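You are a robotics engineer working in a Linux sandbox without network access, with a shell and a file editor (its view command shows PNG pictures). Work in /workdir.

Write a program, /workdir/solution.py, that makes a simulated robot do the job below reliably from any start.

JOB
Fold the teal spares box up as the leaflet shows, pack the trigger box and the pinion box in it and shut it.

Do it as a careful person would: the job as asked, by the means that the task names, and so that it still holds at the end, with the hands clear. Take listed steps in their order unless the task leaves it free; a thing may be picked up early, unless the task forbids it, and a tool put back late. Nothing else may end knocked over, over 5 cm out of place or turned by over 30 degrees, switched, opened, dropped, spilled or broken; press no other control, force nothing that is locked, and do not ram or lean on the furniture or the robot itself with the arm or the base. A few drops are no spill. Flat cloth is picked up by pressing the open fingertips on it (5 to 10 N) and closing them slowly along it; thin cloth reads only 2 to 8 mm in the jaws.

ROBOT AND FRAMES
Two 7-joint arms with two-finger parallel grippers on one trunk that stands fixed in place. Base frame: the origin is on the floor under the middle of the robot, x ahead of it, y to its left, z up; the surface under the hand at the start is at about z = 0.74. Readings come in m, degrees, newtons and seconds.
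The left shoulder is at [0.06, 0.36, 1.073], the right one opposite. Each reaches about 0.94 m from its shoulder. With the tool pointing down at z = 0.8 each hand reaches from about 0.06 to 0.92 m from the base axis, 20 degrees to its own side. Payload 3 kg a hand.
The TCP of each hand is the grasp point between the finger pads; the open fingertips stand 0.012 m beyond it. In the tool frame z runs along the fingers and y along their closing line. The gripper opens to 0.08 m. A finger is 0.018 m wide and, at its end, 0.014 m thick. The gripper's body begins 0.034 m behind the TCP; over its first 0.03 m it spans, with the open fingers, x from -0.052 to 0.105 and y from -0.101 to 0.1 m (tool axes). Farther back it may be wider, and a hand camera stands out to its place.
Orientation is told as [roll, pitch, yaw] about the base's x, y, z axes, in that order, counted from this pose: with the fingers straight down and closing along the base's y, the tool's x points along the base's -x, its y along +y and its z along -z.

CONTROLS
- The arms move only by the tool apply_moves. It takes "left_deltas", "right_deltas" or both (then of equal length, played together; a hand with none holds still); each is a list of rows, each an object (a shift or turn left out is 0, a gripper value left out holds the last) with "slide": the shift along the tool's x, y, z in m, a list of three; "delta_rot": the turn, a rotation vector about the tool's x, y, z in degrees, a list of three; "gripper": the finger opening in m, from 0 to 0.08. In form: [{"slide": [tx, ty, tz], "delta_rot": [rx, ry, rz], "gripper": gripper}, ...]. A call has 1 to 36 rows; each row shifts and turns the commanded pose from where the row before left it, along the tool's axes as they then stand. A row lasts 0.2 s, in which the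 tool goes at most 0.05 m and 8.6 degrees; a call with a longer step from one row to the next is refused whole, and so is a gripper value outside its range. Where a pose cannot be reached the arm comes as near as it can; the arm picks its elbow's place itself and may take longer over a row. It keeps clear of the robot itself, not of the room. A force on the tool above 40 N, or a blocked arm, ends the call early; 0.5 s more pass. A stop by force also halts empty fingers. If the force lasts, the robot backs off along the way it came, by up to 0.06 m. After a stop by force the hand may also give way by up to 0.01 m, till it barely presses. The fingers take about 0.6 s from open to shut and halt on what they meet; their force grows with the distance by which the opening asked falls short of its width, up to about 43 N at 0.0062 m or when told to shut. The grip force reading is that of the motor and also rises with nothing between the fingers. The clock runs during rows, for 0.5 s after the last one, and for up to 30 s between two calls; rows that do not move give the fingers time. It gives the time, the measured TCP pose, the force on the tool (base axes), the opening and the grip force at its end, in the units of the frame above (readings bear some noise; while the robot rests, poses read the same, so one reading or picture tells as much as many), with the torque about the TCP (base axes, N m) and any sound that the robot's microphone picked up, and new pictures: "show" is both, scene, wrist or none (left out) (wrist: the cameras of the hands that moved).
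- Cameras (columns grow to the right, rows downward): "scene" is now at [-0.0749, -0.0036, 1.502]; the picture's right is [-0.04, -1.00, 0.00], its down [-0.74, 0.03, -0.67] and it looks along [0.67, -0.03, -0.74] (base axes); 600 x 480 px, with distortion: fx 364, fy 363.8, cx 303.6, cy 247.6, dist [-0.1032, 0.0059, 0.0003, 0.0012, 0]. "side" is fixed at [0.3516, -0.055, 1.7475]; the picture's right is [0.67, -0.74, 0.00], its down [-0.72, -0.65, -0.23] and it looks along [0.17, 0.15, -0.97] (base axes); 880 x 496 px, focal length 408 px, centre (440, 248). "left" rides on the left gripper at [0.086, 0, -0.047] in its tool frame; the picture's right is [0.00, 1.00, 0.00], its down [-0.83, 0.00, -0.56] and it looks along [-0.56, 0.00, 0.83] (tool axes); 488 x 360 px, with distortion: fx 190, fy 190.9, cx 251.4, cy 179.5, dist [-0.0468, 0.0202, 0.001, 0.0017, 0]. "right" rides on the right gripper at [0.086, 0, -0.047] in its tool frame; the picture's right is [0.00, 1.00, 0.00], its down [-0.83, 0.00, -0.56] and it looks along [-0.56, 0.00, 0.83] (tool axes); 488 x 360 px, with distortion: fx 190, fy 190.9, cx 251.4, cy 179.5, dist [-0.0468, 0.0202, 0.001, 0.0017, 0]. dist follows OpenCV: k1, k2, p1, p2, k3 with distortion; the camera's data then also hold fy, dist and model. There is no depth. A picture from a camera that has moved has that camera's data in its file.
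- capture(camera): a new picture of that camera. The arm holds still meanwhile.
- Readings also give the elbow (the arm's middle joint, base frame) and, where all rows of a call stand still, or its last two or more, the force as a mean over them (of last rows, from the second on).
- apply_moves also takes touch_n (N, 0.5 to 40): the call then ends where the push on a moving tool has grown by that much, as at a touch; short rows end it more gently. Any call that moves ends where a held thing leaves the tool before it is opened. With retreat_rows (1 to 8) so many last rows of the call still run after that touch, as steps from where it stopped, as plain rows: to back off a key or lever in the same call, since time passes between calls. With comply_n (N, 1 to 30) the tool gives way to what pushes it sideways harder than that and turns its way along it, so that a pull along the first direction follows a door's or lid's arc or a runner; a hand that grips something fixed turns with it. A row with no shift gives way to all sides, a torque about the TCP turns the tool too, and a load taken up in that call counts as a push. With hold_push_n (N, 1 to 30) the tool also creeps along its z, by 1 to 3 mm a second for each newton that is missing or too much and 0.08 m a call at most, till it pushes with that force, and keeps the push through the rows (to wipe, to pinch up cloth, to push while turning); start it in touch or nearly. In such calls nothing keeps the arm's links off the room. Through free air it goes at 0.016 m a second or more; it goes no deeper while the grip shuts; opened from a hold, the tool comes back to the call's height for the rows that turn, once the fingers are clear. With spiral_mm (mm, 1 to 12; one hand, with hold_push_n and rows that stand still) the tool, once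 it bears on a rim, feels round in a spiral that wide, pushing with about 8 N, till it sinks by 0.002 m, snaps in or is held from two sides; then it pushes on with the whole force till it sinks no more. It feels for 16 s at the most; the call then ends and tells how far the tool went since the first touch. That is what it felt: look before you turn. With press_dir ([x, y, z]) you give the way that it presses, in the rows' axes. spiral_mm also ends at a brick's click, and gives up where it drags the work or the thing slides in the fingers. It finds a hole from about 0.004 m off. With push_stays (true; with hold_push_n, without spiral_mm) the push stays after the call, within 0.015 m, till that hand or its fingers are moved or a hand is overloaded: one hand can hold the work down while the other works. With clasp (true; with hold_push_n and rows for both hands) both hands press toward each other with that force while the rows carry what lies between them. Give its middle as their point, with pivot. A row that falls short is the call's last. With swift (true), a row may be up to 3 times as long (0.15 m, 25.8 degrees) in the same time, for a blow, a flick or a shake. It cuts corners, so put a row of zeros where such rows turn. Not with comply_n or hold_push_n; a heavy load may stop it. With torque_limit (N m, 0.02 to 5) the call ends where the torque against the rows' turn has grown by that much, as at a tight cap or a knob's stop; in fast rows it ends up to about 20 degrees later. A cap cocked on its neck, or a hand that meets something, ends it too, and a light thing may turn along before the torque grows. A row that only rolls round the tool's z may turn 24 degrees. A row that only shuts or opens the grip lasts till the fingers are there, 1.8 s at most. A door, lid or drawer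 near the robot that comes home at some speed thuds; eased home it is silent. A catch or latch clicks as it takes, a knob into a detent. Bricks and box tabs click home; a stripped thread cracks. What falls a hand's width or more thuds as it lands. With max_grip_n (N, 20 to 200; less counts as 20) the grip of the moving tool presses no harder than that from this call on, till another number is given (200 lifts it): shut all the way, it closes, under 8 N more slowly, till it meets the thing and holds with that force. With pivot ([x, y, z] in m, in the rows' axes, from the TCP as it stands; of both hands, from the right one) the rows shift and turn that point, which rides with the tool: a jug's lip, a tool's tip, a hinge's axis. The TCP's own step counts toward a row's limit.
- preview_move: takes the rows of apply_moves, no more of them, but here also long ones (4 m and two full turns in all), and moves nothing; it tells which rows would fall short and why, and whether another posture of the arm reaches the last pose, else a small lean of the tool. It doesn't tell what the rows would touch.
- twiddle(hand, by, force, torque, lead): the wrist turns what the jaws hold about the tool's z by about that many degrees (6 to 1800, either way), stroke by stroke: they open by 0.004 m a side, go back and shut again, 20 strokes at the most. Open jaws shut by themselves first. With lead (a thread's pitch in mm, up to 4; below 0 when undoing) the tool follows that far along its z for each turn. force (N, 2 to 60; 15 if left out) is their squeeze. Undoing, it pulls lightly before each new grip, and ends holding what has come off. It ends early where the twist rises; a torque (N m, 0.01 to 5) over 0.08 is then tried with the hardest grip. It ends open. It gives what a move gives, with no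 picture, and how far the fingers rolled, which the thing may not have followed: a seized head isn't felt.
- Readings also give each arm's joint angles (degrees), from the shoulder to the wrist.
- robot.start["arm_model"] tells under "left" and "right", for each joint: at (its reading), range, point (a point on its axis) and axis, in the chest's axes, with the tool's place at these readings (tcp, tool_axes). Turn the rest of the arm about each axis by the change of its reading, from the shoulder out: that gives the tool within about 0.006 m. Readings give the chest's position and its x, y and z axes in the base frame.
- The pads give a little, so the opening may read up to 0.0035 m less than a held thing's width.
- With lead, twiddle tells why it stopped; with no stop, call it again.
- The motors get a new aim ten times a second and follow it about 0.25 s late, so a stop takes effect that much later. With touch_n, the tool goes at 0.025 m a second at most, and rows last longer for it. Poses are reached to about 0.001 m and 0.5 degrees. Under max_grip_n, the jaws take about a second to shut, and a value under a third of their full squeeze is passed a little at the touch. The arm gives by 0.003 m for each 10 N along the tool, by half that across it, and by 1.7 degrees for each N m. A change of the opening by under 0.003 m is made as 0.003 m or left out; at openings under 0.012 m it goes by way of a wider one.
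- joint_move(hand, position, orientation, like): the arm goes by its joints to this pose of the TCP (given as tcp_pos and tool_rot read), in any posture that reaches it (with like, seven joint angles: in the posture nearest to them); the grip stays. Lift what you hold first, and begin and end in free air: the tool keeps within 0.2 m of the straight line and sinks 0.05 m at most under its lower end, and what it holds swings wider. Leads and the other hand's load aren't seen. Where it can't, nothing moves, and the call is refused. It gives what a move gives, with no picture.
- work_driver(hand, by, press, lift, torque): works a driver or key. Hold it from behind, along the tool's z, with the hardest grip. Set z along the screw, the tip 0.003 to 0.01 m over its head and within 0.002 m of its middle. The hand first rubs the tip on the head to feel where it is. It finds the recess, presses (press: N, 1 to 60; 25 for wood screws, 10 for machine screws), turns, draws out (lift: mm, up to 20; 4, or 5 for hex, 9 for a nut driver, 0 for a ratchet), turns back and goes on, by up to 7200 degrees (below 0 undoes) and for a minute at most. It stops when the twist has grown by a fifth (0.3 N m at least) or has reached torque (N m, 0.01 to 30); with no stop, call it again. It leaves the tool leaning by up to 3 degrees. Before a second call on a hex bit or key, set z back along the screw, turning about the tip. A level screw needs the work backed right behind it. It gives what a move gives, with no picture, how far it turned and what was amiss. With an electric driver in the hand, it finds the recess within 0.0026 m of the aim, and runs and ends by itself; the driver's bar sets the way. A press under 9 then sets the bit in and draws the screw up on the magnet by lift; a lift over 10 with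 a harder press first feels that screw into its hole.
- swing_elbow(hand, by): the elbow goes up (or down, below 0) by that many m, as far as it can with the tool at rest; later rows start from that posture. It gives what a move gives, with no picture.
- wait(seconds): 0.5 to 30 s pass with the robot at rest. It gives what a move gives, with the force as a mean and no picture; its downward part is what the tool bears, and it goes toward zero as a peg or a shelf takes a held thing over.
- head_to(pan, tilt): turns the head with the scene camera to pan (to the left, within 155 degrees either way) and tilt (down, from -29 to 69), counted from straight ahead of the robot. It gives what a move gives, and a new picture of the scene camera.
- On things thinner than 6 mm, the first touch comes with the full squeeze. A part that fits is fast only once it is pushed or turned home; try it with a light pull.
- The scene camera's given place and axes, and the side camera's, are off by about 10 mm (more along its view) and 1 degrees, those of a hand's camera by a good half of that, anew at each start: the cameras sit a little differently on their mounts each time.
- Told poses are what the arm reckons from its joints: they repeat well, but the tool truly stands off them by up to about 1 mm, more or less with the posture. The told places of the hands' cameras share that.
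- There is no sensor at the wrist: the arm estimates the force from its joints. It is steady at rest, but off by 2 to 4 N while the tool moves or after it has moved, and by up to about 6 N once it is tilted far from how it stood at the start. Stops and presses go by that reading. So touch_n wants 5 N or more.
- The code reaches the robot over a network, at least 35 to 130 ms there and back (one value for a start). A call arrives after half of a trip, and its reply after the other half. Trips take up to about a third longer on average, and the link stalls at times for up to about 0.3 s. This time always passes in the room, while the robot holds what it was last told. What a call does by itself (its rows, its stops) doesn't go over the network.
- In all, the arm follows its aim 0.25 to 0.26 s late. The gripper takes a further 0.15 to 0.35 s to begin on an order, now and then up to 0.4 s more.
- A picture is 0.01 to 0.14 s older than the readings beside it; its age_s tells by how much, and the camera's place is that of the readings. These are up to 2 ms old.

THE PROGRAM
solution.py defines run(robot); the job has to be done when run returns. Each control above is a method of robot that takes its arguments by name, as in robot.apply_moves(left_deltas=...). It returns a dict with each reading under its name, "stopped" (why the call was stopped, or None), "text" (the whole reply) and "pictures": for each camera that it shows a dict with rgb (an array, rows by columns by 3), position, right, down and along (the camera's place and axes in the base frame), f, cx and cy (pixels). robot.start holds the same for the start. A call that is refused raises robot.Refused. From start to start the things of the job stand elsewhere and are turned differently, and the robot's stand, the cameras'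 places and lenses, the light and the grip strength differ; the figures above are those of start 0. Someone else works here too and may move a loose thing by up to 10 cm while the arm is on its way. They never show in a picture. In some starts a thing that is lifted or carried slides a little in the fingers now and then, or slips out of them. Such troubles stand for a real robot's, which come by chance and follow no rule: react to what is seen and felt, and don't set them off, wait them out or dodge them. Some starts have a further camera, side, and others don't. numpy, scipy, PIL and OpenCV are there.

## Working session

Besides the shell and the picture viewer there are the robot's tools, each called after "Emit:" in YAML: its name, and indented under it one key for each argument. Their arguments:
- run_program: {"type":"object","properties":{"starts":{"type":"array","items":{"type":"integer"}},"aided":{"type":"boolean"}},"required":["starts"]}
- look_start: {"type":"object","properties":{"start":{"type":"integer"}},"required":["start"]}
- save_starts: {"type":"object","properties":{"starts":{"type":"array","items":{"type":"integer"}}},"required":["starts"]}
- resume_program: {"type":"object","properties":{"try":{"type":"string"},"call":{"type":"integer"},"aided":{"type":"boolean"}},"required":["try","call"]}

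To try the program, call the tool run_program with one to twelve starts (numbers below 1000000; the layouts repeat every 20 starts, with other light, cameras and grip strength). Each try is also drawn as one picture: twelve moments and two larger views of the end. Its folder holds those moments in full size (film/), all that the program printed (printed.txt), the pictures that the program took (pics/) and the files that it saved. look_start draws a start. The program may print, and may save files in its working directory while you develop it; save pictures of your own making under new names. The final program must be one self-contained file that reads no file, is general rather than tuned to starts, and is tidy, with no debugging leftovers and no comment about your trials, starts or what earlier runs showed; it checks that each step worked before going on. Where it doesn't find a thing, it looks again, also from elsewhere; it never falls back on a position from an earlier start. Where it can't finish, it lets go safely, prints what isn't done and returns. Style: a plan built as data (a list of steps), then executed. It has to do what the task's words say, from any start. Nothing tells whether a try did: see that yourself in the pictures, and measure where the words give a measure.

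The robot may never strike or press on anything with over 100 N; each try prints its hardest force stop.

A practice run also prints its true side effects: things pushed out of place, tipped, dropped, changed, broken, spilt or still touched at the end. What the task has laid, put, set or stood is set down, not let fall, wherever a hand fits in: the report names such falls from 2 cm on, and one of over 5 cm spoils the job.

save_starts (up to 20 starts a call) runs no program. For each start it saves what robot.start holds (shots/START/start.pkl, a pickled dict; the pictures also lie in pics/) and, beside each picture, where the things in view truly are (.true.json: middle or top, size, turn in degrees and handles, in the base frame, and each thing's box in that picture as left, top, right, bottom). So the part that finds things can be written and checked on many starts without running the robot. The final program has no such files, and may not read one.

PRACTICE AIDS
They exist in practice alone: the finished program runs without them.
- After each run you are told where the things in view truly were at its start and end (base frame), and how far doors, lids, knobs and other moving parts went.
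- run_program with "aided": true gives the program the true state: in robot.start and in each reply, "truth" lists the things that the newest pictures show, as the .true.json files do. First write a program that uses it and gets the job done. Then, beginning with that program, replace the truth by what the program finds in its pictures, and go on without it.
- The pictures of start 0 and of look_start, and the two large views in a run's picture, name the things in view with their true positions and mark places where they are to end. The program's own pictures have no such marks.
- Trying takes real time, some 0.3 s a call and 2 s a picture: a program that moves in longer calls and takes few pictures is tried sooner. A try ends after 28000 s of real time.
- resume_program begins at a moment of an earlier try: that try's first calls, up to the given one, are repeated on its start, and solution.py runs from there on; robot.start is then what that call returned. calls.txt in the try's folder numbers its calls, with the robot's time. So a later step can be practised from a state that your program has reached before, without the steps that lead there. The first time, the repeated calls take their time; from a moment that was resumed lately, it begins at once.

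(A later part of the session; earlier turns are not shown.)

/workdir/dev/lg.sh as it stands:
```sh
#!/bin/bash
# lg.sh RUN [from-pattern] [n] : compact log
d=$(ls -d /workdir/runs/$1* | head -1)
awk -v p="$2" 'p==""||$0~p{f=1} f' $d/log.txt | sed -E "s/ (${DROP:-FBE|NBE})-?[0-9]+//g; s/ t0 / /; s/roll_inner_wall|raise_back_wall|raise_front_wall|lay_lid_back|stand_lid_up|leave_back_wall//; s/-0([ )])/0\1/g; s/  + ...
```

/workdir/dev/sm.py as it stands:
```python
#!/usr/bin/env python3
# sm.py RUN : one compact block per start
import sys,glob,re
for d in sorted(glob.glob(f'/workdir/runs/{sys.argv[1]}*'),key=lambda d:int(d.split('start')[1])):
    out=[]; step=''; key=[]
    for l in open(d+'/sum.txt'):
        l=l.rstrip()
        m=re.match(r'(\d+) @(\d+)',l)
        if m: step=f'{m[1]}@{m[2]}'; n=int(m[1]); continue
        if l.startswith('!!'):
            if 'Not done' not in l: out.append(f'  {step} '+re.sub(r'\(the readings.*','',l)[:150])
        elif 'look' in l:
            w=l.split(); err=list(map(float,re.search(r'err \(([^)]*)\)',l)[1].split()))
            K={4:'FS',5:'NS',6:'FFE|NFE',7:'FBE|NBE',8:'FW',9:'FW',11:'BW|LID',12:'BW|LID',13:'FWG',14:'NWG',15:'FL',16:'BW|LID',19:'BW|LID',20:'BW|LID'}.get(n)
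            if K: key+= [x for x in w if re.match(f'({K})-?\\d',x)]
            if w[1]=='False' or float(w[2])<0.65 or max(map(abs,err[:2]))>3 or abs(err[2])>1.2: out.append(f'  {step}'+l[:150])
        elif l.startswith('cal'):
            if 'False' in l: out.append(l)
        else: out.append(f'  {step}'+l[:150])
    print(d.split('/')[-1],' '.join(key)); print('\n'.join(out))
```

Emit:
run_program:
  starts: [1,3,5,9,15,17]
  aided: true

```text
start 1: the program ran to its end; ended at 49 s after 34 calls; force stops 0; side effects: none; picture: runs/068_start1/film.png
truly, at the start (base frame, m): teal spares box middle [0.552, 0.228, 0.741], turned 40.0 degrees; trigger box middle [0.606, -0.194, 0.754], turned 155.0 degrees; teal spares box inside top [0.551, 0.229, 0.743], turned 40.0 degrees; pinion box middle [0.668, -0.111, 0.756], turned -96.0 degrees; teal spares box left side middle [0.464, 0.155, 0.741], turned to 0.0 degrees (shut 90.0, open 0.0); teal spares box left back ear middle [0.398, 0.235, 0.741], turned to 0.0 degrees (shut 90.0, open 0.0); teal spares box left front ear middle [0.532, 0.073, 0.741], turned to -0.0 degrees (shut 90.0, open 0.0); teal spares box back wall middle [0.485, 0.308, 0.741], turned to -0.0 degrees (shut 90.0, open 0.0); teal spares box front wall middle [0.618, 0.148, 0.741], turned to -0.0 degrees (shut 90.0, open 0.0); teal spares box wall top middle [0.635, 0.128, 0.741], turned to -0.0 degrees (shut 90.0, open 0.0); teal spares box inner wall middle [0.651, 0.108, 0.741], turned to 0.0 degrees (shut 90.0, open 0.0); teal spares box left lid wing middle [0.34, 0.32, 0.741], turned to 0.0 degrees (shut 90.0, open 0.0); teal spares box right side middle [0.64, 0.301, 0.741], turned to 0.0 degrees (shut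 90.0, open 0.0); teal spares box lid middle [0.422, 0.385, 0.741], turned to -0.0 degrees (shut 90.0, open 0.0); teal spares box right back ear middle [0.574, 0.38, 0.741], turned to 0.0 degrees (shut 90.0, open 0.0); teal spares box right front ear middle [0.708, 0.218, 0.741], turned to -0.0 degrees (shut 90.0, open 0.0)
truly, at the end (base frame, m): teal spares box middle [0.552, 0.228, 0.741], turned 40.0 degrees; trigger box middle [0.606, -0.194, 0.754], turned 155.0 degrees; teal spares box inside top [0.551, 0.229, 0.743], turned 40.0 degrees; pinion box middle [0.668, -0.111, 0.756], turned -96.0 degrees; teal spares box lid middle [0.422, 0.385, 0.741], turned to -0.0 degrees (shut 90.0, open 0.0); teal spares box right lid wing middle [0.501, 0.453, 0.741], turned to 0.0 degrees (shut 90.0, open 0.0); teal spares box lid flap middle [0.362, 0.457, 0.741], turned to 0.0 degrees (shut 90.0, open 0.0); teal spares box back wall middle [0.485, 0.308, 0.741], turned to 0.0 degrees (shut 90.0, open 0.0); teal spares box right back ear middle [0.574, 0.38, 0.742], turned to 0.0 degrees (shut 90.0, open 0.0); teal spares box left lid wing middle [0.34, 0.32, 0.741], turned to 0.0 degrees (shut 90.0, open 0.0); teal spares box left back ear middle [0.398, 0.235, 0.742], turned to 0.0 degrees (shut 90.0, open 0.0); red gasket middle [0.656, -0.441, 0.751], turned -81.0 degrees; teal spares box right side middle [0.64, 0.301, 0.742], turned to 0.0 degrees (shut 90.0, open 0.0); teal spares box left side middle [0.464, 0.155, 0.742], turned to 0.0 degrees (shut 90.0, open 0.0); brass ring gear middle [0.679, -0.586, 0.745], turned -91.0 degrees; teal spares box front wall middle [0.618, 0.148, 0.742], turned to 0.0 degrees (shut 90.0, open 0.0)
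truly, parts that move: teal spares box left side turns from 90 (shut) to 0 (open) degrees: 0 at the start, 0 to 0 on the way, 0 at the end; teal spares box left back ear turns from 90 (shut) to 0 (open) degrees: 0 at the start, 0 to 0 on the way, 0 at the end; teal spares box left front ear turns from 90 (shut) to 0 (open) degrees: -0 at the start, -0 to -0 on the way, 0 at the end; teal spares box back wall turns from 90 (shut) to 0 (open) degrees: -0 at the start, -0 to -0 on the way, 0 at the end; teal spares box front wall turns from 90 (shut) to 0 (open) degrees: -0 at the start, -0 to -0 on the way, 0 at the end; teal spares box wall top turns from 90 (shut) to 0 (open) degrees: -0 at the start, -0 to -0 on the way, -0 at the end; teal spares box inner wall turns from 90 (shut) to 0 (open) degrees: 0 at the start, 0 to 0 on the way, -0 at the end; teal spares box left lid wing turns from 90 (shut) to 0 (open) degrees: 0 at the start, 0 to 0 on the way, 0 at the end
calibrate the cameras: it found no way there; nothing moved
calibrate the cameras: it found no way there; nothing moved
calibrate the cameras: it found no way there; nothing moved
Could not calibrate the cameras: it found no way there; nothing moved
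Not done: calibrate the cameras, make room, fold the far side, fold the near side, fold the front ears, fold the back ears, raise the front wall, roll the inner wall over, seat its tabs, raise the back wall, lay the lid back, fold the far wing, fold the near wing, fold the flap, stand the lid up, pack the trigger box, pack the pinion box, shut the lid, press the lid level

start 3: the program ran to its end; ended at 768 s after 447 calls; force stops 0; side effects: none; picture: runs/068_start3/film.png
truly, at the start (base frame, m): teal spares box middle [0.487, 0.151, 0.741], turned 34.0 degrees; trigger box middle [0.748, -0.103, 0.754], turned -35.0 degrees; teal spares box inside top [0.486, 0.152, 0.743], turned 34.0 degrees; pinion box middle [0.63, -0.184, 0.756], turned 55.0 degrees; teal spares box back wall middle [0.429, 0.238, 0.741], turned to -0.0 degrees (shut 90.0, open 0.0); teal spares box right back ear middle [0.525, 0.3, 0.741], turned to 0.0 degrees (shut 90.0, open 0.0); teal spares box right side middle [0.582, 0.214, 0.741], turned to 0.0 degrees (shut 90.0, open 0.0); teal spares box lid middle [0.375, 0.32, 0.741], turned to -0.0 degrees (shut 90.0, open 0.0); teal spares box right lid wing middle [0.46, 0.38, 0.741], turned to 0.0 degrees (shut 90.0, open 0.0); teal spares box left back ear middle [0.335, 0.174, 0.741], turned to 0.0 degrees (shut 90.0, open 0.0); teal spares box left side middle [0.392, 0.088, 0.741], turned to 0.0 degrees (shut 90.0, open 0.0); teal spares box front wall middle [0.545, 0.064, 0.741], turned to -0.0 degrees (shut 90.0, open 0.0); teal spares box left lid wing middle [0.286, 0.265, 0.741], turned to 0.0 degrees (shut 90.0, open 0.0); teal spares box right front ear middle [0.641, 0.125, 0.741], turned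 to -0.0 degrees (shut 90.0, open 0.0); teal spares box wall top middle [0.559, 0.043, 0.741], turned to -0.0 degrees (shut 90.0, open 0.0); teal spares box lid flap middle [0.322, 0.399, 0.741], turned to 0.0 degrees (shut 90.0, open 0.0)
truly, at the end (base frame, m): teal spares box middle [0.513, 0.085, 0.741], turned 9.0 degrees; trigger box middle [0.545, 0.11, 0.757], turned 99.0 degrees; teal spares box inside top [0.513, 0.087, 0.743], turned 9.0 degrees; pinion box middle [0.487, 0.051, 0.759], turned 99.0 degrees; red gasket middle [0.606, -0.541, 0.751], turned -81.0 degrees; teal spares box back wall middle [0.501, 0.167, 0.764], turned to 87.2 degrees (shut 90.0, open 0.0); teal spares box left back ear middle [0.436, 0.153, 0.764], turned to 89.4 degrees (shut 90.0, open 0.0); teal spares box lid middle [0.512, 0.092, 0.787], turned to 92.7 degrees (shut 90.0, open 0.0); brass ring gear middle [0.629, -0.686, 0.745], turned -91.0 degrees; teal spares box left lid wing middle [0.427, 0.076, 0.769], turned to 90.0 degrees (shut 90.0, open 0.0); teal spares box right lid wing middle [0.599, 0.103, 0.769], turned to 89.7 degrees (shut 90.0, open 0.0); teal spares box left side middle [0.423, 0.072, 0.764], turned to 89.9 degrees (shut 90.0, open 0.0); teal spacer ring middle [0.76, -0.517, 0.744], turned -87.0 degrees
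truly, parts that move: teal spares box back wall turns from 90 (shut) to 0 (open) degrees: -0 at the start, -0 to 90.5 on the way, 87.2 at the end; teal spares box right back ear turns from 90 (shut) to 0 (open) degrees: 0 at the start, -33 to 141.3 on the way, 89.3 at the end; teal spares box right side turns from 90 (shut) to 0 (open) degrees: 0 at the start, 0 to 147.8 on the way, 89.2 at the end; teal spares box lid turns from 90 (shut) to 0 (open) degrees: -0 at the start, -0.2 to 92.9 on the way, 92.7 at the end; teal spares box right lid wing turns from 90 (shut) to 0 (open) degrees: 0 at the start, 0 to 152.2 on the way, 89.7 at the end; teal spares box left back ear turns from 90 (shut) to 0 (open) degrees: 0 at the start, -49.3 to 147.2 on the way, 89.4 at the end; teal spares box left side turns from 90 (shut) to 0 (open) degrees: 0 at the start, 0 to 151.8 on the way, 89.9 at the end; teal spares box front wall turns from 90 (shut) to 0 (open) degrees: -0 at the start, -0.1 to 91 on the way, 89.3 at the end
pack the trigger box: the fingers met something on their way down to the trigger box
The spares box is folded, packed and shut.

start 5: the program ran to its end; ended at 746 s after 434 calls; force stops 0; side effects: none; picture: runs/068_start5/film.png
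truly, at the start (base frame, m): teal spares box middle [0.45, 0.083, 0.741], turned -6.0 degrees; trigger box middle [0.538, -0.16, 0.754], turned 42.0 degrees; teal spares box inside top [0.45, 0.085, 0.743], turned -6.0 degrees; pinion box middle [0.618, -0.225, 0.756], turned 93.0 degrees; teal spares box back wall middle [0.461, 0.187, 0.741], turned to -0.0 degrees (shut 90.0, open 0.0); teal spares box right back ear middle [0.574, 0.175, 0.741], turned to 0.0 degrees (shut 90.0, open 0.0); teal spares box inner wall middle [0.434, -0.071, 0.741], turned to 0.0 degrees (shut 90.0, open 0.0); teal spares box lid middle [0.471, 0.286, 0.741], turned to 0.0 degrees (shut 90.0, open 0.0); teal spares box right side middle [0.563, 0.072, 0.741], turned to 0.0 degrees (shut 90.0, open 0.0); teal spares box wall top middle [0.436, -0.046, 0.741], turned to -0.0 degrees (shut 90.0, open 0.0); teal spares box right lid wing middle [0.575, 0.278, 0.741], turned to 0.0 degrees (shut 90.0, open 0.0); teal spares box right front ear middle [0.552, -0.035, 0.741], turned to -0.0 degrees (shut 90.0, open 0.0); teal spares box front wall middle [0.439, -0.02, 0.741], turned to -0.0 degrees (shut 90.0, open 0.0); teal spares box left back ear middle [0.347, 0.198, 0.741], turned to 0.0 degrees (shut 90.0, open 0.0); teal spares box left side middle [0.336, 0.095, 0.741], turned to 0.0 degrees (shut 90.0, open 0.0); teal spares box left lid wing middle [0.367, 0.299, 0.741], turned to 0.0 degrees (shut 90.0, open 0.0)
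truly, at the end (base frame, m): teal spares box middle [0.513, 0.083, 0.741], turned 9.0 degrees; trigger box middle [0.544, 0.108, 0.757], turned 99.0 degrees; teal spares box inside top [0.513, 0.084, 0.743], turned 9.0 degrees; pinion box middle [0.485, 0.048, 0.759], turned 99.0 degrees; red gasket middle [0.556, -0.541, 0.751], turned -81.0 degrees; teal spares box back wall middle [0.5, 0.164, 0.764], turned to 87.2 degrees (shut 90.0, open 0.0); teal spares box left back ear middle [0.436, 0.15, 0.764], turned to 89.4 degrees (shut 90.0, open 0.0); teal spares box right back ear middle [0.567, 0.171, 0.764], turned to 89.3 degrees (shut 90.0, open 0.0); teal spacer ring middle [0.71, -0.517, 0.744], turned -87.0 degrees; brass ring gear middle [0.579, -0.686, 0.745], turned -91.0 degrees; teal spares box lid middle [0.512, 0.09, 0.787], turned to 92.7 degrees (shut 90.0, open 0.0); box leaflet middle [0.797, 0.249, 0.873], turned -79.0 degrees; teal spares box left lid wing middle [0.427, 0.073, 0.769], turned to 90.2 degrees (shut 90.0, open 0.0); teal spares box right lid wing middle [0.599, 0.1, 0.769], turned to 89.9 degrees (shut 90.0, open 0.0)
truly, parts that move: teal spares box back wall turns from 90 (shut) to 0 (open) degrees: -0 at the start, -0.1 to 90.5 on the way, 87.2 at the end; teal spares box right back ear turns from 90 (shut) to 0 (open) degrees: 0 at the start, -27.9 to 138.2 on the way, 89.3 at the end; teal spares box inner wall turns from 90 (shut) to 0 (open) degrees: 0 at the start, 0 to 108.5 on the way, 95.3 at the end; teal spares box lid turns from 90 (shut) to 0 (open) degrees: 0 at the start, -0.2 to 92.8 on the way, 92.7 at the end; teal spares box right side turns from 90 (shut) to 0 (open) degrees: 0 at the start, 0 to 146.7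 on the way, 89.1 at the end; teal spares box wall top turns from 90 (shut) to 0 (open) degrees: -0 at the start, -0 to 98.1 on the way, 85.3 at the end; teal spares box right lid wing turns from 90 (shut) to 0 (open) degrees: 0 at the start, 0 to 152.5 on the way, 89.9 at the end; teal spares box right front ear turns from 90 (shut) to 0 (open) degrees: -0 at the start, -28 to 141.6 on the way, 89.6 at the end
The spares box is folded, packed and shut.

start 9: the program ran to its end; ended at 773 s after 460 calls; force stops 2, the hardest at 40 N; side effects: none; picture: runs/068_start9/film.png
truly, at the start (base frame, m): teal spares box middle [0.469, 0.008, 0.741], turned -8.0 degrees; trigger box middle [0.528, -0.239, 0.754], turned 97.0 degrees; teal spares box inside top [0.469, 0.009, 0.743], turned -8.0 degrees; pinion box middle [0.439, -0.253, 0.756], turned -52.0 degrees; teal spares box right lid wing middle [0.601, 0.197, 0.741], turned to 0.0 degrees (shut 90.0, open 0.0); teal spares box lid middle [0.498, 0.209, 0.741], turned to 0.0 degrees (shut 90.0, open 0.0); teal spares box right back ear middle [0.596, 0.094, 0.741], turned to 0.0 degrees (shut 90.0, open 0.0); teal spares box back wall middle [0.484, 0.111, 0.741], turned to -0.0 degrees (shut 90.0, open 0.0); box leaflet middle [0.791, 0.088, 0.873], turned -77.0 degrees; teal spares box lid flap middle [0.511, 0.302, 0.741], turned to 0.0 degrees (shut 90.0, open 0.0); teal spares box right side middle [0.582, -0.008, 0.741], turned to 0.0 degrees (shut 90.0, open 0.0); teal spares box left lid wing middle [0.395, 0.226, 0.741], turned to 0.0 degrees (shut 90.0, open 0.0); teal spares box left back ear middle [0.371, 0.126, 0.741], turned to 0.0 degrees (shut 90.0, open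 0.0); red gasket middle [0.556, -0.641, 0.751], turned -81.0 degrees; teal spares box inner wall middle [0.447, -0.146, 0.741], turned to 0.0 degrees (shut 90.0, open 0.0); teal spares box right front ear middle [0.567, -0.114, 0.741], turned to -0.0 degrees (shut 90.0, open 0.0)
truly, at the end (base frame, m): teal spares box middle [0.498, 0.082, 0.741], turned 11.0 degrees; trigger box middle [0.527, 0.108, 0.757], turned 101.0 degrees; teal spares box inside top [0.497, 0.083, 0.743], turned 11.0 degrees; pinion box middle [0.472, 0.046, 0.759], turned -79.0 degrees; red gasket middle [0.556, -0.641, 0.751], turned -81.0 degrees; teal spares box back wall middle [0.481, 0.163, 0.764], turned to 87.2 degrees (shut 90.0, open 0.0); teal spares box right back ear middle [0.547, 0.172, 0.764], turned to 89.3 degrees (shut 90.0, open 0.0); teal spares box left back ear middle [0.417, 0.146, 0.764], turned to 89.4 degrees (shut 90.0, open 0.0); teal spares box lid middle [0.496, 0.089, 0.786], turned to 92.8 degrees (shut 90.0, open 0.0); teal spares box right lid wing middle [0.582, 0.103, 0.769], turned to 89.9 degrees (shut 90.0, open 0.0); teal spacer ring middle [0.71, -0.617, 0.744], turned -87.0 degrees; teal spares box right side middle [0.588, 0.1, 0.764], turned to 89.2 degrees (shut 90.0, open 0.0); teal spares box left lid wing middle [0.411, 0.069, 0.769], turned to 89.6 degrees (shut 90.0, open 0.0)
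truly, parts that move: teal spares box right lid wing turns from 90 (shut) to 0 (open) degrees: 0 at the start, 0 to 152.4 on the way, 89.9 at the end; teal spares box lid turns from 90 (shut) to 0 (open) degrees: 0 at the start, -0.2 to 93.4 on the way, 92.8 at the end; teal spares box right back ear turns from 90 (shut) to 0 (open) degrees: 0 at the start, -29.6 to 139.4 on the way, 89.3 at the end; teal spares box back wall turns from 90 (shut) to 0 (open) degrees: -0 at the start, -0.1 to 90.5 on the way, 87.2 at the end; teal spares box lid flap turns from 90 (shut) to 0 (open) degrees: 0 at the start, -0.1 to 112.5 on the way, 85.6 at the end; teal spares box right side turns from 90 (shut) to 0 (open) degrees: 0 at the start, 0 to 147.1 on the way, 89.2 at the end; teal spares box left lid wing turns from 90 (shut) to 0 (open) degrees: 0 at the start, 0 to 152.5 on the way, 89.6 at the end; teal spares box left back ear turns from 90 (shut) to 0 (open) degrees: 0 at the start, -48.3 to 147.7 on the way, 89.4 at the end
make room: stopped in row 14 (right hand): the force on the tool passed its limit at 40 N (the readings are from after the stop); the commanded pose is now the measured one
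make room: stopped in row 5 (right hand): the force on the tool passed its limit at 40 N (the readings are from after the stop); the commanded pose is now the measured one
The spares box is folded, packed and shut.

start 15: the program ran to its end; ended at 724 s after 417 calls; force stops 0; side effects: none; picture: runs/068_start15/film.png
truly, at the start (base frame, m): teal spares box middle [0.504, 0.052, 0.741], turned 13.0 degrees; trigger box middle [0.594, -0.252, 0.754], turned -151.0 degrees; teal spares box inside top [0.504, 0.053, 0.743], turned 13.0 degrees; pinion box middle [0.418, -0.226, 0.756], turned 70.0 degrees; teal spares box left side middle [0.393, 0.025, 0.741], turned to 0.0 degrees (shut 90.0, open 0.0); teal spares box left back ear middle [0.37, 0.126, 0.741], turned to 0.0 degrees (shut 90.0, open 0.0); teal spares box back wall middle [0.48, 0.153, 0.741], turned to -0.0 degrees (shut 90.0, open 0.0); teal spares box left front ear middle [0.418, -0.079, 0.741], turned to -0.0 degrees (shut 90.0, open 0.0); teal spares box front wall middle [0.529, -0.05, 0.741], turned to -0.0 degrees (shut 90.0, open 0.0); red gasket middle [0.556, -0.591, 0.751], turned -81.0 degrees; teal spares box left lid wing middle [0.355, 0.228, 0.741], turned to 0.0 degrees (shut 90.0, open 0.0); teal spacer ring middle [0.709, -0.568, 0.744], turned -87.0 degrees; teal spares box inner wall middle [0.54, -0.1, 0.741], turned to 0.0 degrees (shut 90.0, open 0.0); teal spares box wall top middle [0.535, -0.075, 0.741], turned to -0.0 degrees (shut 90.0, open 0.0); teal spares box lid middle [0.457, 0.249, 0.741], turned to 0.0 degrees (shut 90.0, open 0.0); teal spares box right side middle [0.615, 0.078, 0.741], turned to 0.0 degrees (shut 90.0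, open 0.0)
truly, at the end (base frame, m): teal spares box middle [0.512, 0.085, 0.741], turned 10.0 degrees; teal spares box inside top [0.512, 0.087, 0.743], turned 10.0 degrees; pinion box middle [0.485, 0.05, 0.759], turned 99.0 degrees; red gasket middle [0.556, -0.591, 0.751], turned -81.0 degrees; teal spares box back wall middle [0.499, 0.167, 0.764], turned to 87.2 degrees (shut 90.0, open 0.0); teal spares box left back ear middle [0.434, 0.151, 0.764], turned to 89.4 degrees (shut 90.0, open 0.0); teal spares box right back ear middle [0.565, 0.173, 0.764], turned to 89.3 degrees (shut 90.0, open 0.0); teal spares box lid middle [0.511, 0.092, 0.786], turned to 92.8 degrees (shut 90.0, open 0.0); teal spacer ring middle [0.709, -0.568, 0.744], turned -87.0 degrees; teal spares box left lid wing middle [0.426, 0.075, 0.769], turned to 89.8 degrees (shut 90.0, open 0.0); teal spares box right lid wing middle [0.597, 0.104, 0.769], turned to 90.1 degrees (shut 90.0, open 0.0); brass ring gear middle [0.579, -0.736, 0.745], turned -91.0 degrees; teal spares box left side middle [0.422, 0.07, 0.764], turned to 89.6 degrees (shut 90.0, open 0.0)
truly, parts that move: teal spares box left side turns from 90 (shut) to 0 (open) degrees: 0 at the start, 0 to 150.3 on the way, 89.6 at the end; teal spares box left back ear turns from 90 (shut) to 0 (open) degrees: 0 at the start, -43.5 to 151.5 on the way, 89.4 at the end; teal spares box back wall turns from 90 (shut) to 0 (open) degrees: -0 at the start, -0.1 to 90.6 on the way, 87.2 at the end; teal spares box left front ear turns from 90 (shut) to 0 (open) degrees: -0 at the start, -43.5 to 145.1 on the way, 89.6 at the end; teal spares box front wall turns from 90 (shut) to 0 (open) degrees: -0 at the start, -0.1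 to 91 on the way, 89.3 at the end; teal spares box left lid wing turns from 90 (shut) to 0 (open) degrees: 0 at the start, 0 to 152.6 on the way, 89.8 at the end; teal spares box inner wall turns from 90 (shut) to 0 (open) degrees: 0 at the start, 0 to 109 on the way, 90.4 at the end; teal spares box wall top turns from 90 (shut) to 0 (open) degrees: -0 at the start, -0 to 97.9 on the way, 88.9 at the end
The spares box is folded, packed and shut.

start 17: the program ran to its end; ended at 798 s after 471 calls; force stops 2, the hardest at 40 N; side effects: none; picture: runs/068_start17/film.png
truly, at the start (base frame, m): teal spares box middle [0.575, 0.183, 0.741], turned 33.0 degrees; trigger box middle [0.709, -0.16, 0.754], turned 6.0 degrees; teal spares box inside top [0.574, 0.185, 0.743], turned 33.0 degrees; pinion box middle [0.591, -0.108, 0.756], turned -32.0 degrees; teal spares box back wall middle [0.518, 0.271, 0.741], turned to -0.0 degrees (shut 90.0, open 0.0); teal spares box lid middle [0.465, 0.354, 0.741], turned to -0.0 degrees (shut 90.0, open 0.0); teal spares box right lid wing middle [0.551, 0.413, 0.741], turned to 0.0 degrees (shut 90.0, open 0.0); teal spares box right back ear middle [0.614, 0.332, 0.741], turned to 0.0 degrees (shut 90.0, open 0.0); teal spares box left lid wing middle [0.375, 0.3, 0.741], turned to 0.0 degrees (shut 90.0, open 0.0); teal spares box left back ear middle [0.423, 0.208, 0.741], turned to 0.0 degrees (shut 90.0, open 0.0); teal spares box lid flap middle [0.413, 0.433, 0.741], turned to 0.0 degrees (shut 90.0, open 0.0); teal spares box right side middle [0.671, 0.245, 0.741], turned to 0.0 degrees (shut 90.0, open 0.0); teal spares box left side middle [0.479, 0.121, 0.741], turned to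 0.0 degrees (shut 90.0, open 0.0); red gasket middle [0.706, -0.491, 0.751], turned -81.0 degrees; teal spares box front wall middle [0.631, 0.095, 0.741], turned to -0.0 degrees (shut 90.0, open 0.0); teal spares box left front ear middle [0.537, 0.032, 0.741], turned to -0.0 degrees (shut 90.0, open 0.0)
truly, at the end (base frame, m): teal spares box middle [0.598, 0.015, 0.741], turned 9.0 degrees; trigger box middle [0.63, 0.041, 0.757], turned 100.0 degrees; teal spares box inside top [0.598, 0.017, 0.743], turned 9.0 degrees; pinion box middle [0.573, -0.02, 0.759], turned 99.0 degrees; red gasket middle [0.706, -0.491, 0.751], turned -81.0 degrees; teal spares box left back ear middle [0.52, 0.083, 0.764], turned to 89.3 degrees (shut 90.0, open 0.0); teal spares box back wall middle [0.585, 0.097, 0.764], turned to 87.2 degrees (shut 90.0, open 0.0)
truly, parts that move: teal spares box back wall turns from 90 (shut) to 0 (open) degrees: -0 at the start, -1.8 to 90.5 on the way, 87.2 at the end; teal spares box lid turns from 90 (shut) to 0 (open) degrees: -0 at the start, -0.7 to 92.8 on the way, 92.7 at the end; teal spares box right lid wing turns from 90 (shut) to 0 (open) degrees: 0 at the start, 0 to 152.2 on the way, 89.8 at the end; teal spares box right back ear turns from 90 (shut) to 0 (open) degrees: 0 at the start, -26.5 to 140.8 on the way, 89.3 at the end; teal spares box left lid wing turns from 90 (shut) to 0 (open) degrees: 0 at the start, 0 to 152.5 on the way, 90 at the end; teal spares box left back ear turns from 90 (shut) to 0 (open) degrees: 0 at the start, -38.9 to 146.7 on the way, 89.3 at the end; teal spares box lid flap turns from 90 (shut) to 0 (open) degrees: 0 at the start, 0 to 110.3 on the way, 86.6 at the end; teal spares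 box right side turns from 90 (shut) to 0 (open) degrees: 0 at the start, 0 to 145.6 on the way, 89.1 at the end
calibrate the cameras: it found no way there; nothing moved
roll the inner wall over: stopped in row 3 (left hand): the force on the tool passed its limit at 40 N (the readings are from after the stop); the commanded pose is now the measured one
roll the inner wall over: stopped in row 14 (right hand): the force on the tool passed its limit at 40 N (the readings are from after the stop); the commanded pose is now the measured one
The spares box is folded, packed and shut.
```

```bash
cd /workdir && dev/sm.py 068
```

```text
068_start1 
  2@7 !! calibrate the cameras: it found no way there; nothing moved
  2@7 !! calibrate the cameras: it found no way there; nothing moved
  2@7 !! calibrate the cameras: it found no way there; nothing moved
  2@7 !! Could not calibrate the cameras: it found no way there; nothing moved
068_start3 FS89/87 NS89/90 FFE81/82 NFE83/84 FBE83/82 NBE87/87 FW59/49 FW88/89 BW45/44 LID44/45 BW3/2 LID6/6 FWG92/90 NWG89/90 FL62/64 BW45/45 LID23/23 BW90/87 LID87/92 BW90/87 LID88/93
  17@357 !! pack the trigger box: the fingers met something on their way down to the trigger box
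  17@357  item trigger box right None (740 -210 8)
  17@357  item trigger box right ('(0.5 6.0 -0.3)', (75, 45, 28)) (544 109 99)
  18@392  item pinion box right ('(-1.7 3.8 -3.5)', (50, 40, 32)) (486 52 99)
  20@436 !! The spares box is folded, packed and shut.
068_start5 FS88/87 NS89/89 FFE81/84 NFE82/85 FBE82/80 NBE83/86 FW61/50 FW88/89 BW46/44 LID47/48 BW3/2 LID6/6 FWG92/90 NWG89/90 FL62/65 BW45/45 LID22/23 BW89/87 LID89/92 BW89/87 LID89/93
  3@26  item pinion box scene ('(3.4 -2.2 -10.1)', (50, 40, 32)) (618 -225 93)
  3@26  item pinion box scene ('(4.6 -2.9 -9.5)', (50, 40, 32)) (618 -225 93)
  3@26  item trigger box scene ('(3.5 -2.0 -0.2)', (75, 45, 28)) (536 -202 8)
  3@26  item pinion box scene ('(4.7 -2.6 -9.5)', (50, 40, 32)) (618 -225 93)
  11@223  look True 0.89 err (0.4 3.3 0.1) FFE84/90 NFE84/90 FBE89/85 NBE94/86 WT90/80 IW90/99 BW46/44 LID47/48
  17@358  item trigger box right ('(-1.1 4.5 -0.4)', (75, 45, 28)) (544 107 99)
  18@377  item pinion box scene None (618 -225 93)
  18@377  item pinion box right ('(-3.2 4.2 -2.9)', (50, 40, 32)) (485 47 99)
  20@423 !! The spares box is folded, packed and shut.
068_start9 FS87/87 NS89/89 FFE82/83 NFE84/85 FBE81/80 NBE86/86 FW55/49 FW89/89 BW46/43 LID43/45 BW3/2 LID6/6 FWG91/90 NWG89/90 FL63/66 BW46/45 LID22/23 BW89/87 LID88/92 BW89/87 LID89/93
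  3@26 !! make room: stopped in row 14 (right hand): the force on the tool passed its limit at 40 N 
  3@26 !! make room: stopped in row 5 (right hand): the force on the tool passed its limit at 40 N 
  20@449 !! The spares box is folded, packed and shut.
068_start15 FS87/87 NS88/88 FFE81/82 NFE83/85 FBE82/82 NBE87/89 FW58/49 FW89/89 BW46/44 LID43/45 BW3/3 LID6/7 FWG91/91 NWG90/90 FL62/65 BW46/45 LID22/22 BW89/87 LID88/92 BW90/87 LID88/93
  17@343  item trigger box right ('(-0.3 4.7 -0.7)', (75, 45, 28)) (542 110 -80)
  18@362  item pinion box right ('(-2.8 4.0 -3.3)', (50, 40, 32)) (485 50 99)
  20@406 !! The spares box is folded, packed and shut.
068_start17 FS88/86 NS87/88 FFE82/81 NFE82/82 FBE81/82 NBE86/86 FW53/50 FW90/51 FW54/51 FW90/89 BW46/43 LID45/47 BW2/2 LID7/6 FWG93/90 NWG88/90 FL62/64 BW46/45 LID21/22 BW89/87 LID88/92 BW89/87 LID88/93
  2@7 !! calibrate the cameras: it found no way there; nothing moved
  9@186 !! roll the inner wall over: stopped in row 3 (left hand): the force on the tool passed its limit at 40 N 
  9@186  look False 0.47 err (1.9 11.4 0.5) FS91/86 FW90/51 WT56/40
  9@186 !! roll the inner wall over: stopped in row 14 (right hand): the force on the tool passed its limit at 40 N 
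  17@397  item trigger box right ('(-0.3 6.9 -0.4)', (75, 45, 28)) (630 39 99)
  18@416  item pinion box right ('(-4.0 6.2 -86.2)', (50, 40, 32)) (572 -20 99)
  20@460 !! The spares box is folded, packed and shut.
```

```bash
cd /workdir
export DROP="FBE|NBE|FFE|NFE|FS|NS|FWG|NWG"; echo S1; grep calib runs/068_start1/log.txt | head -9 | cut -c1-100; echo S3; dev/lg.sh 068_start3 "^## 17" 9; echo S9;  grep -B4 STOP runs/068_start9/log.txt | grep -v "held thing" | cut -c1-150 | head -12; echo S5; dev/lg.sh 068_start5 "^.19[5-9]" 26 | sed -E 's/l\([^)]*\) F\([^)]*\) g80 r/r/'
```

```text
S1
## 2 @7 calibrate the cameras
[8] T calibrate:732 r(-0 -50 190) F(-1 -1 -1) g80  b(6 -7 -1) t0  
[10] T calibrate:732 r(1 -200 190) F(-1 2 -1) g80  b(6 -7 -1) t0  
[12] T calibrate:732 r(1 -200 190) F(-1 2 -1) g80  b(6 -7 -1) t0  
## !! calibrate the cameras: it found no way there; nothing moved
[16] T calibrate:732 r(0 -50 190) F(-2 -2 -1) g80  b(6 -7 -1) t0  
[18] T calibrate:732 r(-1 -201 190) F(-1 1 -2) g80  b(6 -7 -1) t0  
[20] T calibrate:732 r(-1 -201 190) F(-1 1 -2) g80  b(6 -7 -1) t0  
## !! calibrate the cameras: it found no way there; nothing moved
S3
## 17 @357 pack the trigger box
 item trigger box scene ('(-0.6 -2.8 1.5)', (75, 45, 28)) (719 -262 8)
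[359] T approach:1097 r(0 0 150) F(1 1 -1) g80 b(-145 379 -1) FW89 WT89 IW90 BW45 LID23 FL64 
[360] approach:1098 r(0 0 100) F(-1 1 1) g67 b(-145 379 -1) FW89 WT89 IW90 BW45 LID23 FL64 
 item trigger box right ('(1.2 0.8 0.7)', (75, 45, 28)) (719 -262 8)
[362] carry:1113 r(0 1 56) F(-1 1 1) g67 b(-152 374 -1) FW89 WT89 IW90 BW45 LID23 FL64 
[363] carry:1114 r(1 1 28) F(-2 2 1) g67 b(-152 374 -1) FW89 WT89 IW90 BW45 LID23 FL64 TOUCH
## !! pack the trigger box: the fingers met something on their way down to the trigger box
[364] let_go:1147 l(-150 702 270) F(0 0 0) g80 b(-152 374 -1) FW89 WT89 IW90 BW45 LID23 FL64 
S9
[34] T slide_blank:785 l(20 342 150) F(2 0 -0) g80  b(1 1 0) t0  
[35] T slide_blank:785 r(0 -199 150) F(-0 -1 0) g80  b(1 1 0) t0  
[36] slide_blank:786 l(20 342 12) F(2 -1 -1) g0 r(-0 -199 12) F(1 0 0) g80  b(1 1 0) t0  
[37] slide_blank:788 l(20 342 4) F(1 0 1) g0  b(1 1 0) t0  TOUCH
[38] slide_blank:788 r(-0 -199 0) F(1 -1 -1) g80  b(1 1 0) t0  STOP stopped in row 14 (right hand): the force on the tool passed its limit at 40 N (th
--
[57] slide_blank:786 l(20 341 12) F(2 -0 0) g0 r(-0 -199 12) F(-1 -1 -1) g80  b(1 1 0) t0  
[58] slide_blank:788 l(20 342 4) F(1 -2 1) g0  b(1 1 0) t0  TOUCH
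[59] slide_blank:788 r(-0 -199 0) F(0 -1 0) g80  b(1 1 0) t0  TOUCH
[60] slide_blank:789 l(20 331 5) F(2 4 1) g0 r(-0 -187 0) F(-1 -6 0) g80  b(0 1 -0) t0  
[61] slide_blank:791 l(11 340 5) F(1 1 -1) g0 r(8 -178 0) F(-3 -3 3) g80  b(1 10 2) t0  STOP stopped in row 5 (right hand): the force on the tool pass
S5
[195] steadily:945 r(0 -69 13) F(-2 -2 6) g30 b(0 -2 0) FW91 WT98 IW50 
[196] steadily:945 r(1 -71 9) F(-1 -2 5) g27 b(0 -2 0) FW90 WT98 IW57 
[197] steadily:945 r(1 -73 9) F(-1 2 8) g24 b(0 -2 0) FW89 WT96 IW62 
[198] steadily:945 r(0 -76 10) F(-1 3 8) g20 b(0 -3 0) FW88 WT84 IW81 
[199] :969 r(0 -81 10) F(2 12 6) g9 b(-1 -3 0) FW90 WT72 IW108 
[200] steadily:945 r(0 -81 10) F(-4 3 18) g9 b(-1 -3 0) FW90 WT72 IW108 
[201] :971 r(0 -81 10) F(-7 1 25) g9 b(-1 -3 0) FW90 WT76 IW104 
[202] :973 r(-2 -82 7) F(-15 -1 30) g9 CLICKCLICK b(-1 -3 0) FW90 WT81 IW100 LID1 heard: click, click
[203] :975 r(1 -66 13) F(-1 -1 0) g80 b(0 -3 0) FW89 WT81 IW98 LID1 
[204] :976 r(1 -65 149) F(0 1 -1) g80 b(0 -3 0) FW89 WT81 IW98 LID1 
[205] :977 l(-1 108 140) F(0 0 0) g80 b(0 -3 0) FW89 WT81 IW98 
[206] :977 l(0 108 150) F(0 1 0) g80 b(0 -3 0) FW89 WT81 IW98 
[207] T inspect:744 r(0 -130 170) F(0 0 0) g80 b(0 -3 0) FW89 WT81 IW98 
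[208] T inspect:745 l(-1 200 170) F(-1 0 0) g80 b(0 -3 0) FW89 WT81 IW98 
## look True 0.92 err (0.6 1.4 -0.2)/90/90 FW88/89 WT90/81 IW90/98
## 10 @211 seat its tabs
[212] seat_tabs:981 r(0 -78 62) F(-1 0 0) g80 b(-1 -1 0) FW89 WT81 IW98 
[213] seat_tabs:982 r(1 -78 49) F(0 0 1) g80 b(0 -1 0) FW89 WT81 IW98 TOUCH
[214] seat_tabs:984 r(1 -77 49) F(-2 -1 10) g80 b(0 -1 0) FW90 WT81 IW98 
[215] seat_tabs:984 r(1 -76 48) F(-5 -3 21) g80 b(0 -1 0) FW91 WT88 IW91 
[216] seat_tabs:984 r(1 -76 48) F(-3 -2 27) g80 b(0 -1 0) FW91 WT89 IW90 
[217] seat_tabs:986 r(1 -78 139) F(1 -2 -1) g80 b(0 -1 0) FW89 WT89 IW90 
[218] seat_tabs:986 r(1 -78 149) F(1 -1 0) g80 b(0 -1 0) FW89 WT89 IW90 
[219] T inspect:744 r(1 -129 170) F(1 1 0) g80 b(0 -1 0) FW89 WT89 IW90 
[220] T inspect:745 l(0 200 170) F(0 0 1) g80 b(0 -1 0) FW89 WT89 IW90 
## look True 0.92 err (0.6 1.4 -0.1)/90 FW88/89
```

```bash
cd /workdir && DROP="FBE|NBE" W=150 dev/lg.sh 068_start17 "^## 9" 42 | grep -v "let_go\|inspect\|stand_aside"; grep -h -E "^## (6|7|8|9) " -B3 runs/068_start17/log.txt | grep -o "FS.*" | grep -v / 
```

```text
## 9 @186 roll the inner wall over
[187] :949 l(0 60 100) F(2 3 1) g80 b(-1 2 0) FS81 NS85 FFE81 NFE83 FW50 WT8 IW9 
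[188] :950 l(0 61 13) F(-1 0 1) g80 b(-1 2 0) FS81 NS85 FFE81 NFE83 FW50 WT8 IW9 
[189] :950 l(0 61 3) F(-1 -1 2) g80 b(-1 2 0) FS81 NS85 FFE81 NFE83 FW50 WT8 IW9 TOUCH
[190] :950 l(1 61 2) F(-5 4 26) g80 b(-1 2 0) FS81 NS85 FFE81 NFE83 FW50 WT8 IW9 
[191] :951 l(1 60 2) F(-5 4 27) g80 r(0 -178 60) F(-1 1 0) g40 b(-1 1 0) FS81 NS85 FFE81 NFE83 FW50 WT8 IW9 
[192] :952 l(1 60 2) F(-5 4 27) g80 r(0 -106 72) F(0 -2 -1) g40 b(-1 1 0) FS80 NS84 FFE89 NFE89 FW85 WT11 IW10 
[193] :953 l(1 60 2) F(-4 4 27) g80 r(0 -86 66) F(-2 -3 2) g39 b(-1 1 0) FS80 NS84 FFE93 NFE95 FW91 WT20 IW18 
[194] :954 l(1 60 2) F(-4 4 26) g80 r(1 -66 55) F(0 -1 4) g52 b(-1 1 0) FS80 NS83 FFE103 NFE112 FW92 WT43 IW21 
[195] :955 l(1 60 2) F(-5 5 29) g80 r(1 -63 45) F(0 -3 6) g48 b(-1 1 0) FS81 NS83 FFE99 NFE103 FW92 WT44 IW40 
[196] :957 l(-1 109 54) F(-1 1 1) g80 b(-1 2 0) FS82 NS83 FFE97 NFE99 FW91 WT46 IW40 
[197] :958 l(0 107 14) F(1 2 -1) g80 b(0 2 0) FS82 NS83 FFE97 NFE95 FW91 WT48 IW38 
[198] :958 l(0 108 3) F(1 0 1) g80 b(0 2 0) FS82 NS83 FFE97 NFE95 FW91 WT48 IW36 TOUCH
[199] :958 l(0 108 2) F(-6 7 28) g80 b(0 2 0) FS82 NS83 FFE97 NFE95 FW91 WT48 IW35 
[200] steadily:945 l(0 108 2) F(-6 6 30) g80 r(1 -60 38) F(0 0 6) g46 b(0 2 0) FS84 NS84 FFE96 NFE96 FW91 WT53 IW48 
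[201] steadily:945 l(1 108 2) F(-7 7 31) g80 r(0 -63 25) F(2 2 4) g44 b(0 2 0) FS86 NS86 FFE94 NFE94 FW90 WT63 IW63 
[202] steadily:945 l(1 108 2) F(-6 7 31) g80 r(-1 -65 17) F(0 2 2) g38 b(0 2 0) FS87 NS87 FFE89 NFE89 FW87 WT72 IW70 
[203] steadily:945 l(0 107 2) F(-6 6 30) g80 r(-1 -69 9) F(1 4 2) g31 b(0 2 0) FS88 NS88 FFE89 NFE89 FW88 WT72 IW82 
[204] steadily:945 l(1 107 2) F(-6 6 31) g80 r(-1 -70 6) F(1 4 3) g26 b(0 2 0) FS88 NS88 FFE89 NFE89 FW88 WT72 IW87 
[205] steadily:945 l(1 107 3) F(-5 5 30) g80 r(-1 -73 4) F(1 5 1) g20 b(0 2 0) FS88 NS88 FFE90 NFE90 FW89 WT73 IW96 
[206] steadily:945 r(0 -75 4) F(0 -1 0) g9 b(1 3 0) FS88 NS88 FFE90 NFE90 FW90 WT69 IW111 STOP stopped in row 3 (left hand): the force on the tool pas
## !! roll the inner wall over: stopped in row 3 (left hand): the force on the tool passed its limit at 40 N 
## look False 0.47 err (1.9 11.4 0.5) FS91/86 FW90/51 WT56/40
## look True 0.85 err (1.6 -2.3 0.5) FFE80/84 FW54/51 WT56/40
[225] :960 l(0 109 100) F(1 1 2) g80 b(-2 2 0) FS86 NS88 FFE84 NFE86 FW51 WT40 IW62 FL1 
[226] :961 l(0 108 13) F(1 0 0) g80 b(-2 2 0) FS86 NS88 FFE84 NFE86 FW51 WT40 IW62 FL1 
[227] :961 l(0 107 3) F(1 1 0) g80 b(-2 2 0) FS86 NS88 FFE84 NFE86 FW51 WT40 IW62 FL1 TOUCH
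[228] :961 l(1 107 2) F(-4 8 28) g80 b(-2 2 0) FS86 NS88 FFE84 NFE86 FW51 WT40 IW62 FL1 
[229] :962 l(1 107 2) F(-5 9 31) g80 r(0 -111 43) F(0 0 0) g80 b(-2 2 0) FS86 NS88 FFE84 NFE86 FW51 WT40 IW62 FL1 
[230] :963 l(1 107 2) F(-5 8 30) g80 r(0 -54 43) F(1 -2 1) g80 b(-2 2 0) FS84 NS87 FFE86 NFE87 FW70 WT40 IW62 FL1 
[231] steadily:945 l(1 107 2) F(-4 6 30) g80 r(0 -62 33) F(0 0 2) g45 b(-2 2 0) FS84 NS87 FFE88 NFE89 FW83 WT45 IW70 FL1 
[232] steadily:945 l(1 107 2) F(-5 8 30) g80 r(0 -63 26) F(-1 0 2) g42 b(-2 2 0) FS86 NS87 FFE89 NFE89 FW85 WT48 IW81 FL1 
FS86 NS88 FFE-11 NFE-19 FBE-11 NBE-19 
FS86 NS88 FFE-11 NFE-19 FBE-11 NBE-19 
FS83 NS88 FFE81 NFE82 FBE-11 NBE-19 
FS83 NS88 FFE81 NFE82 FBE-11 NBE-19 
FS82 NS88 FFE81 NFE82 FBE82 NBE86 
FS82 NS88 FFE81 NFE82 FBE82 NBE86 
FS81 NS85 FFE81 NFE83 FBE82 NBE86 FW50 WT8 IW9 
FS81 NS85 FFE81 NFE83 FBE82 NBE86 FW50 WT8 IW9 
```

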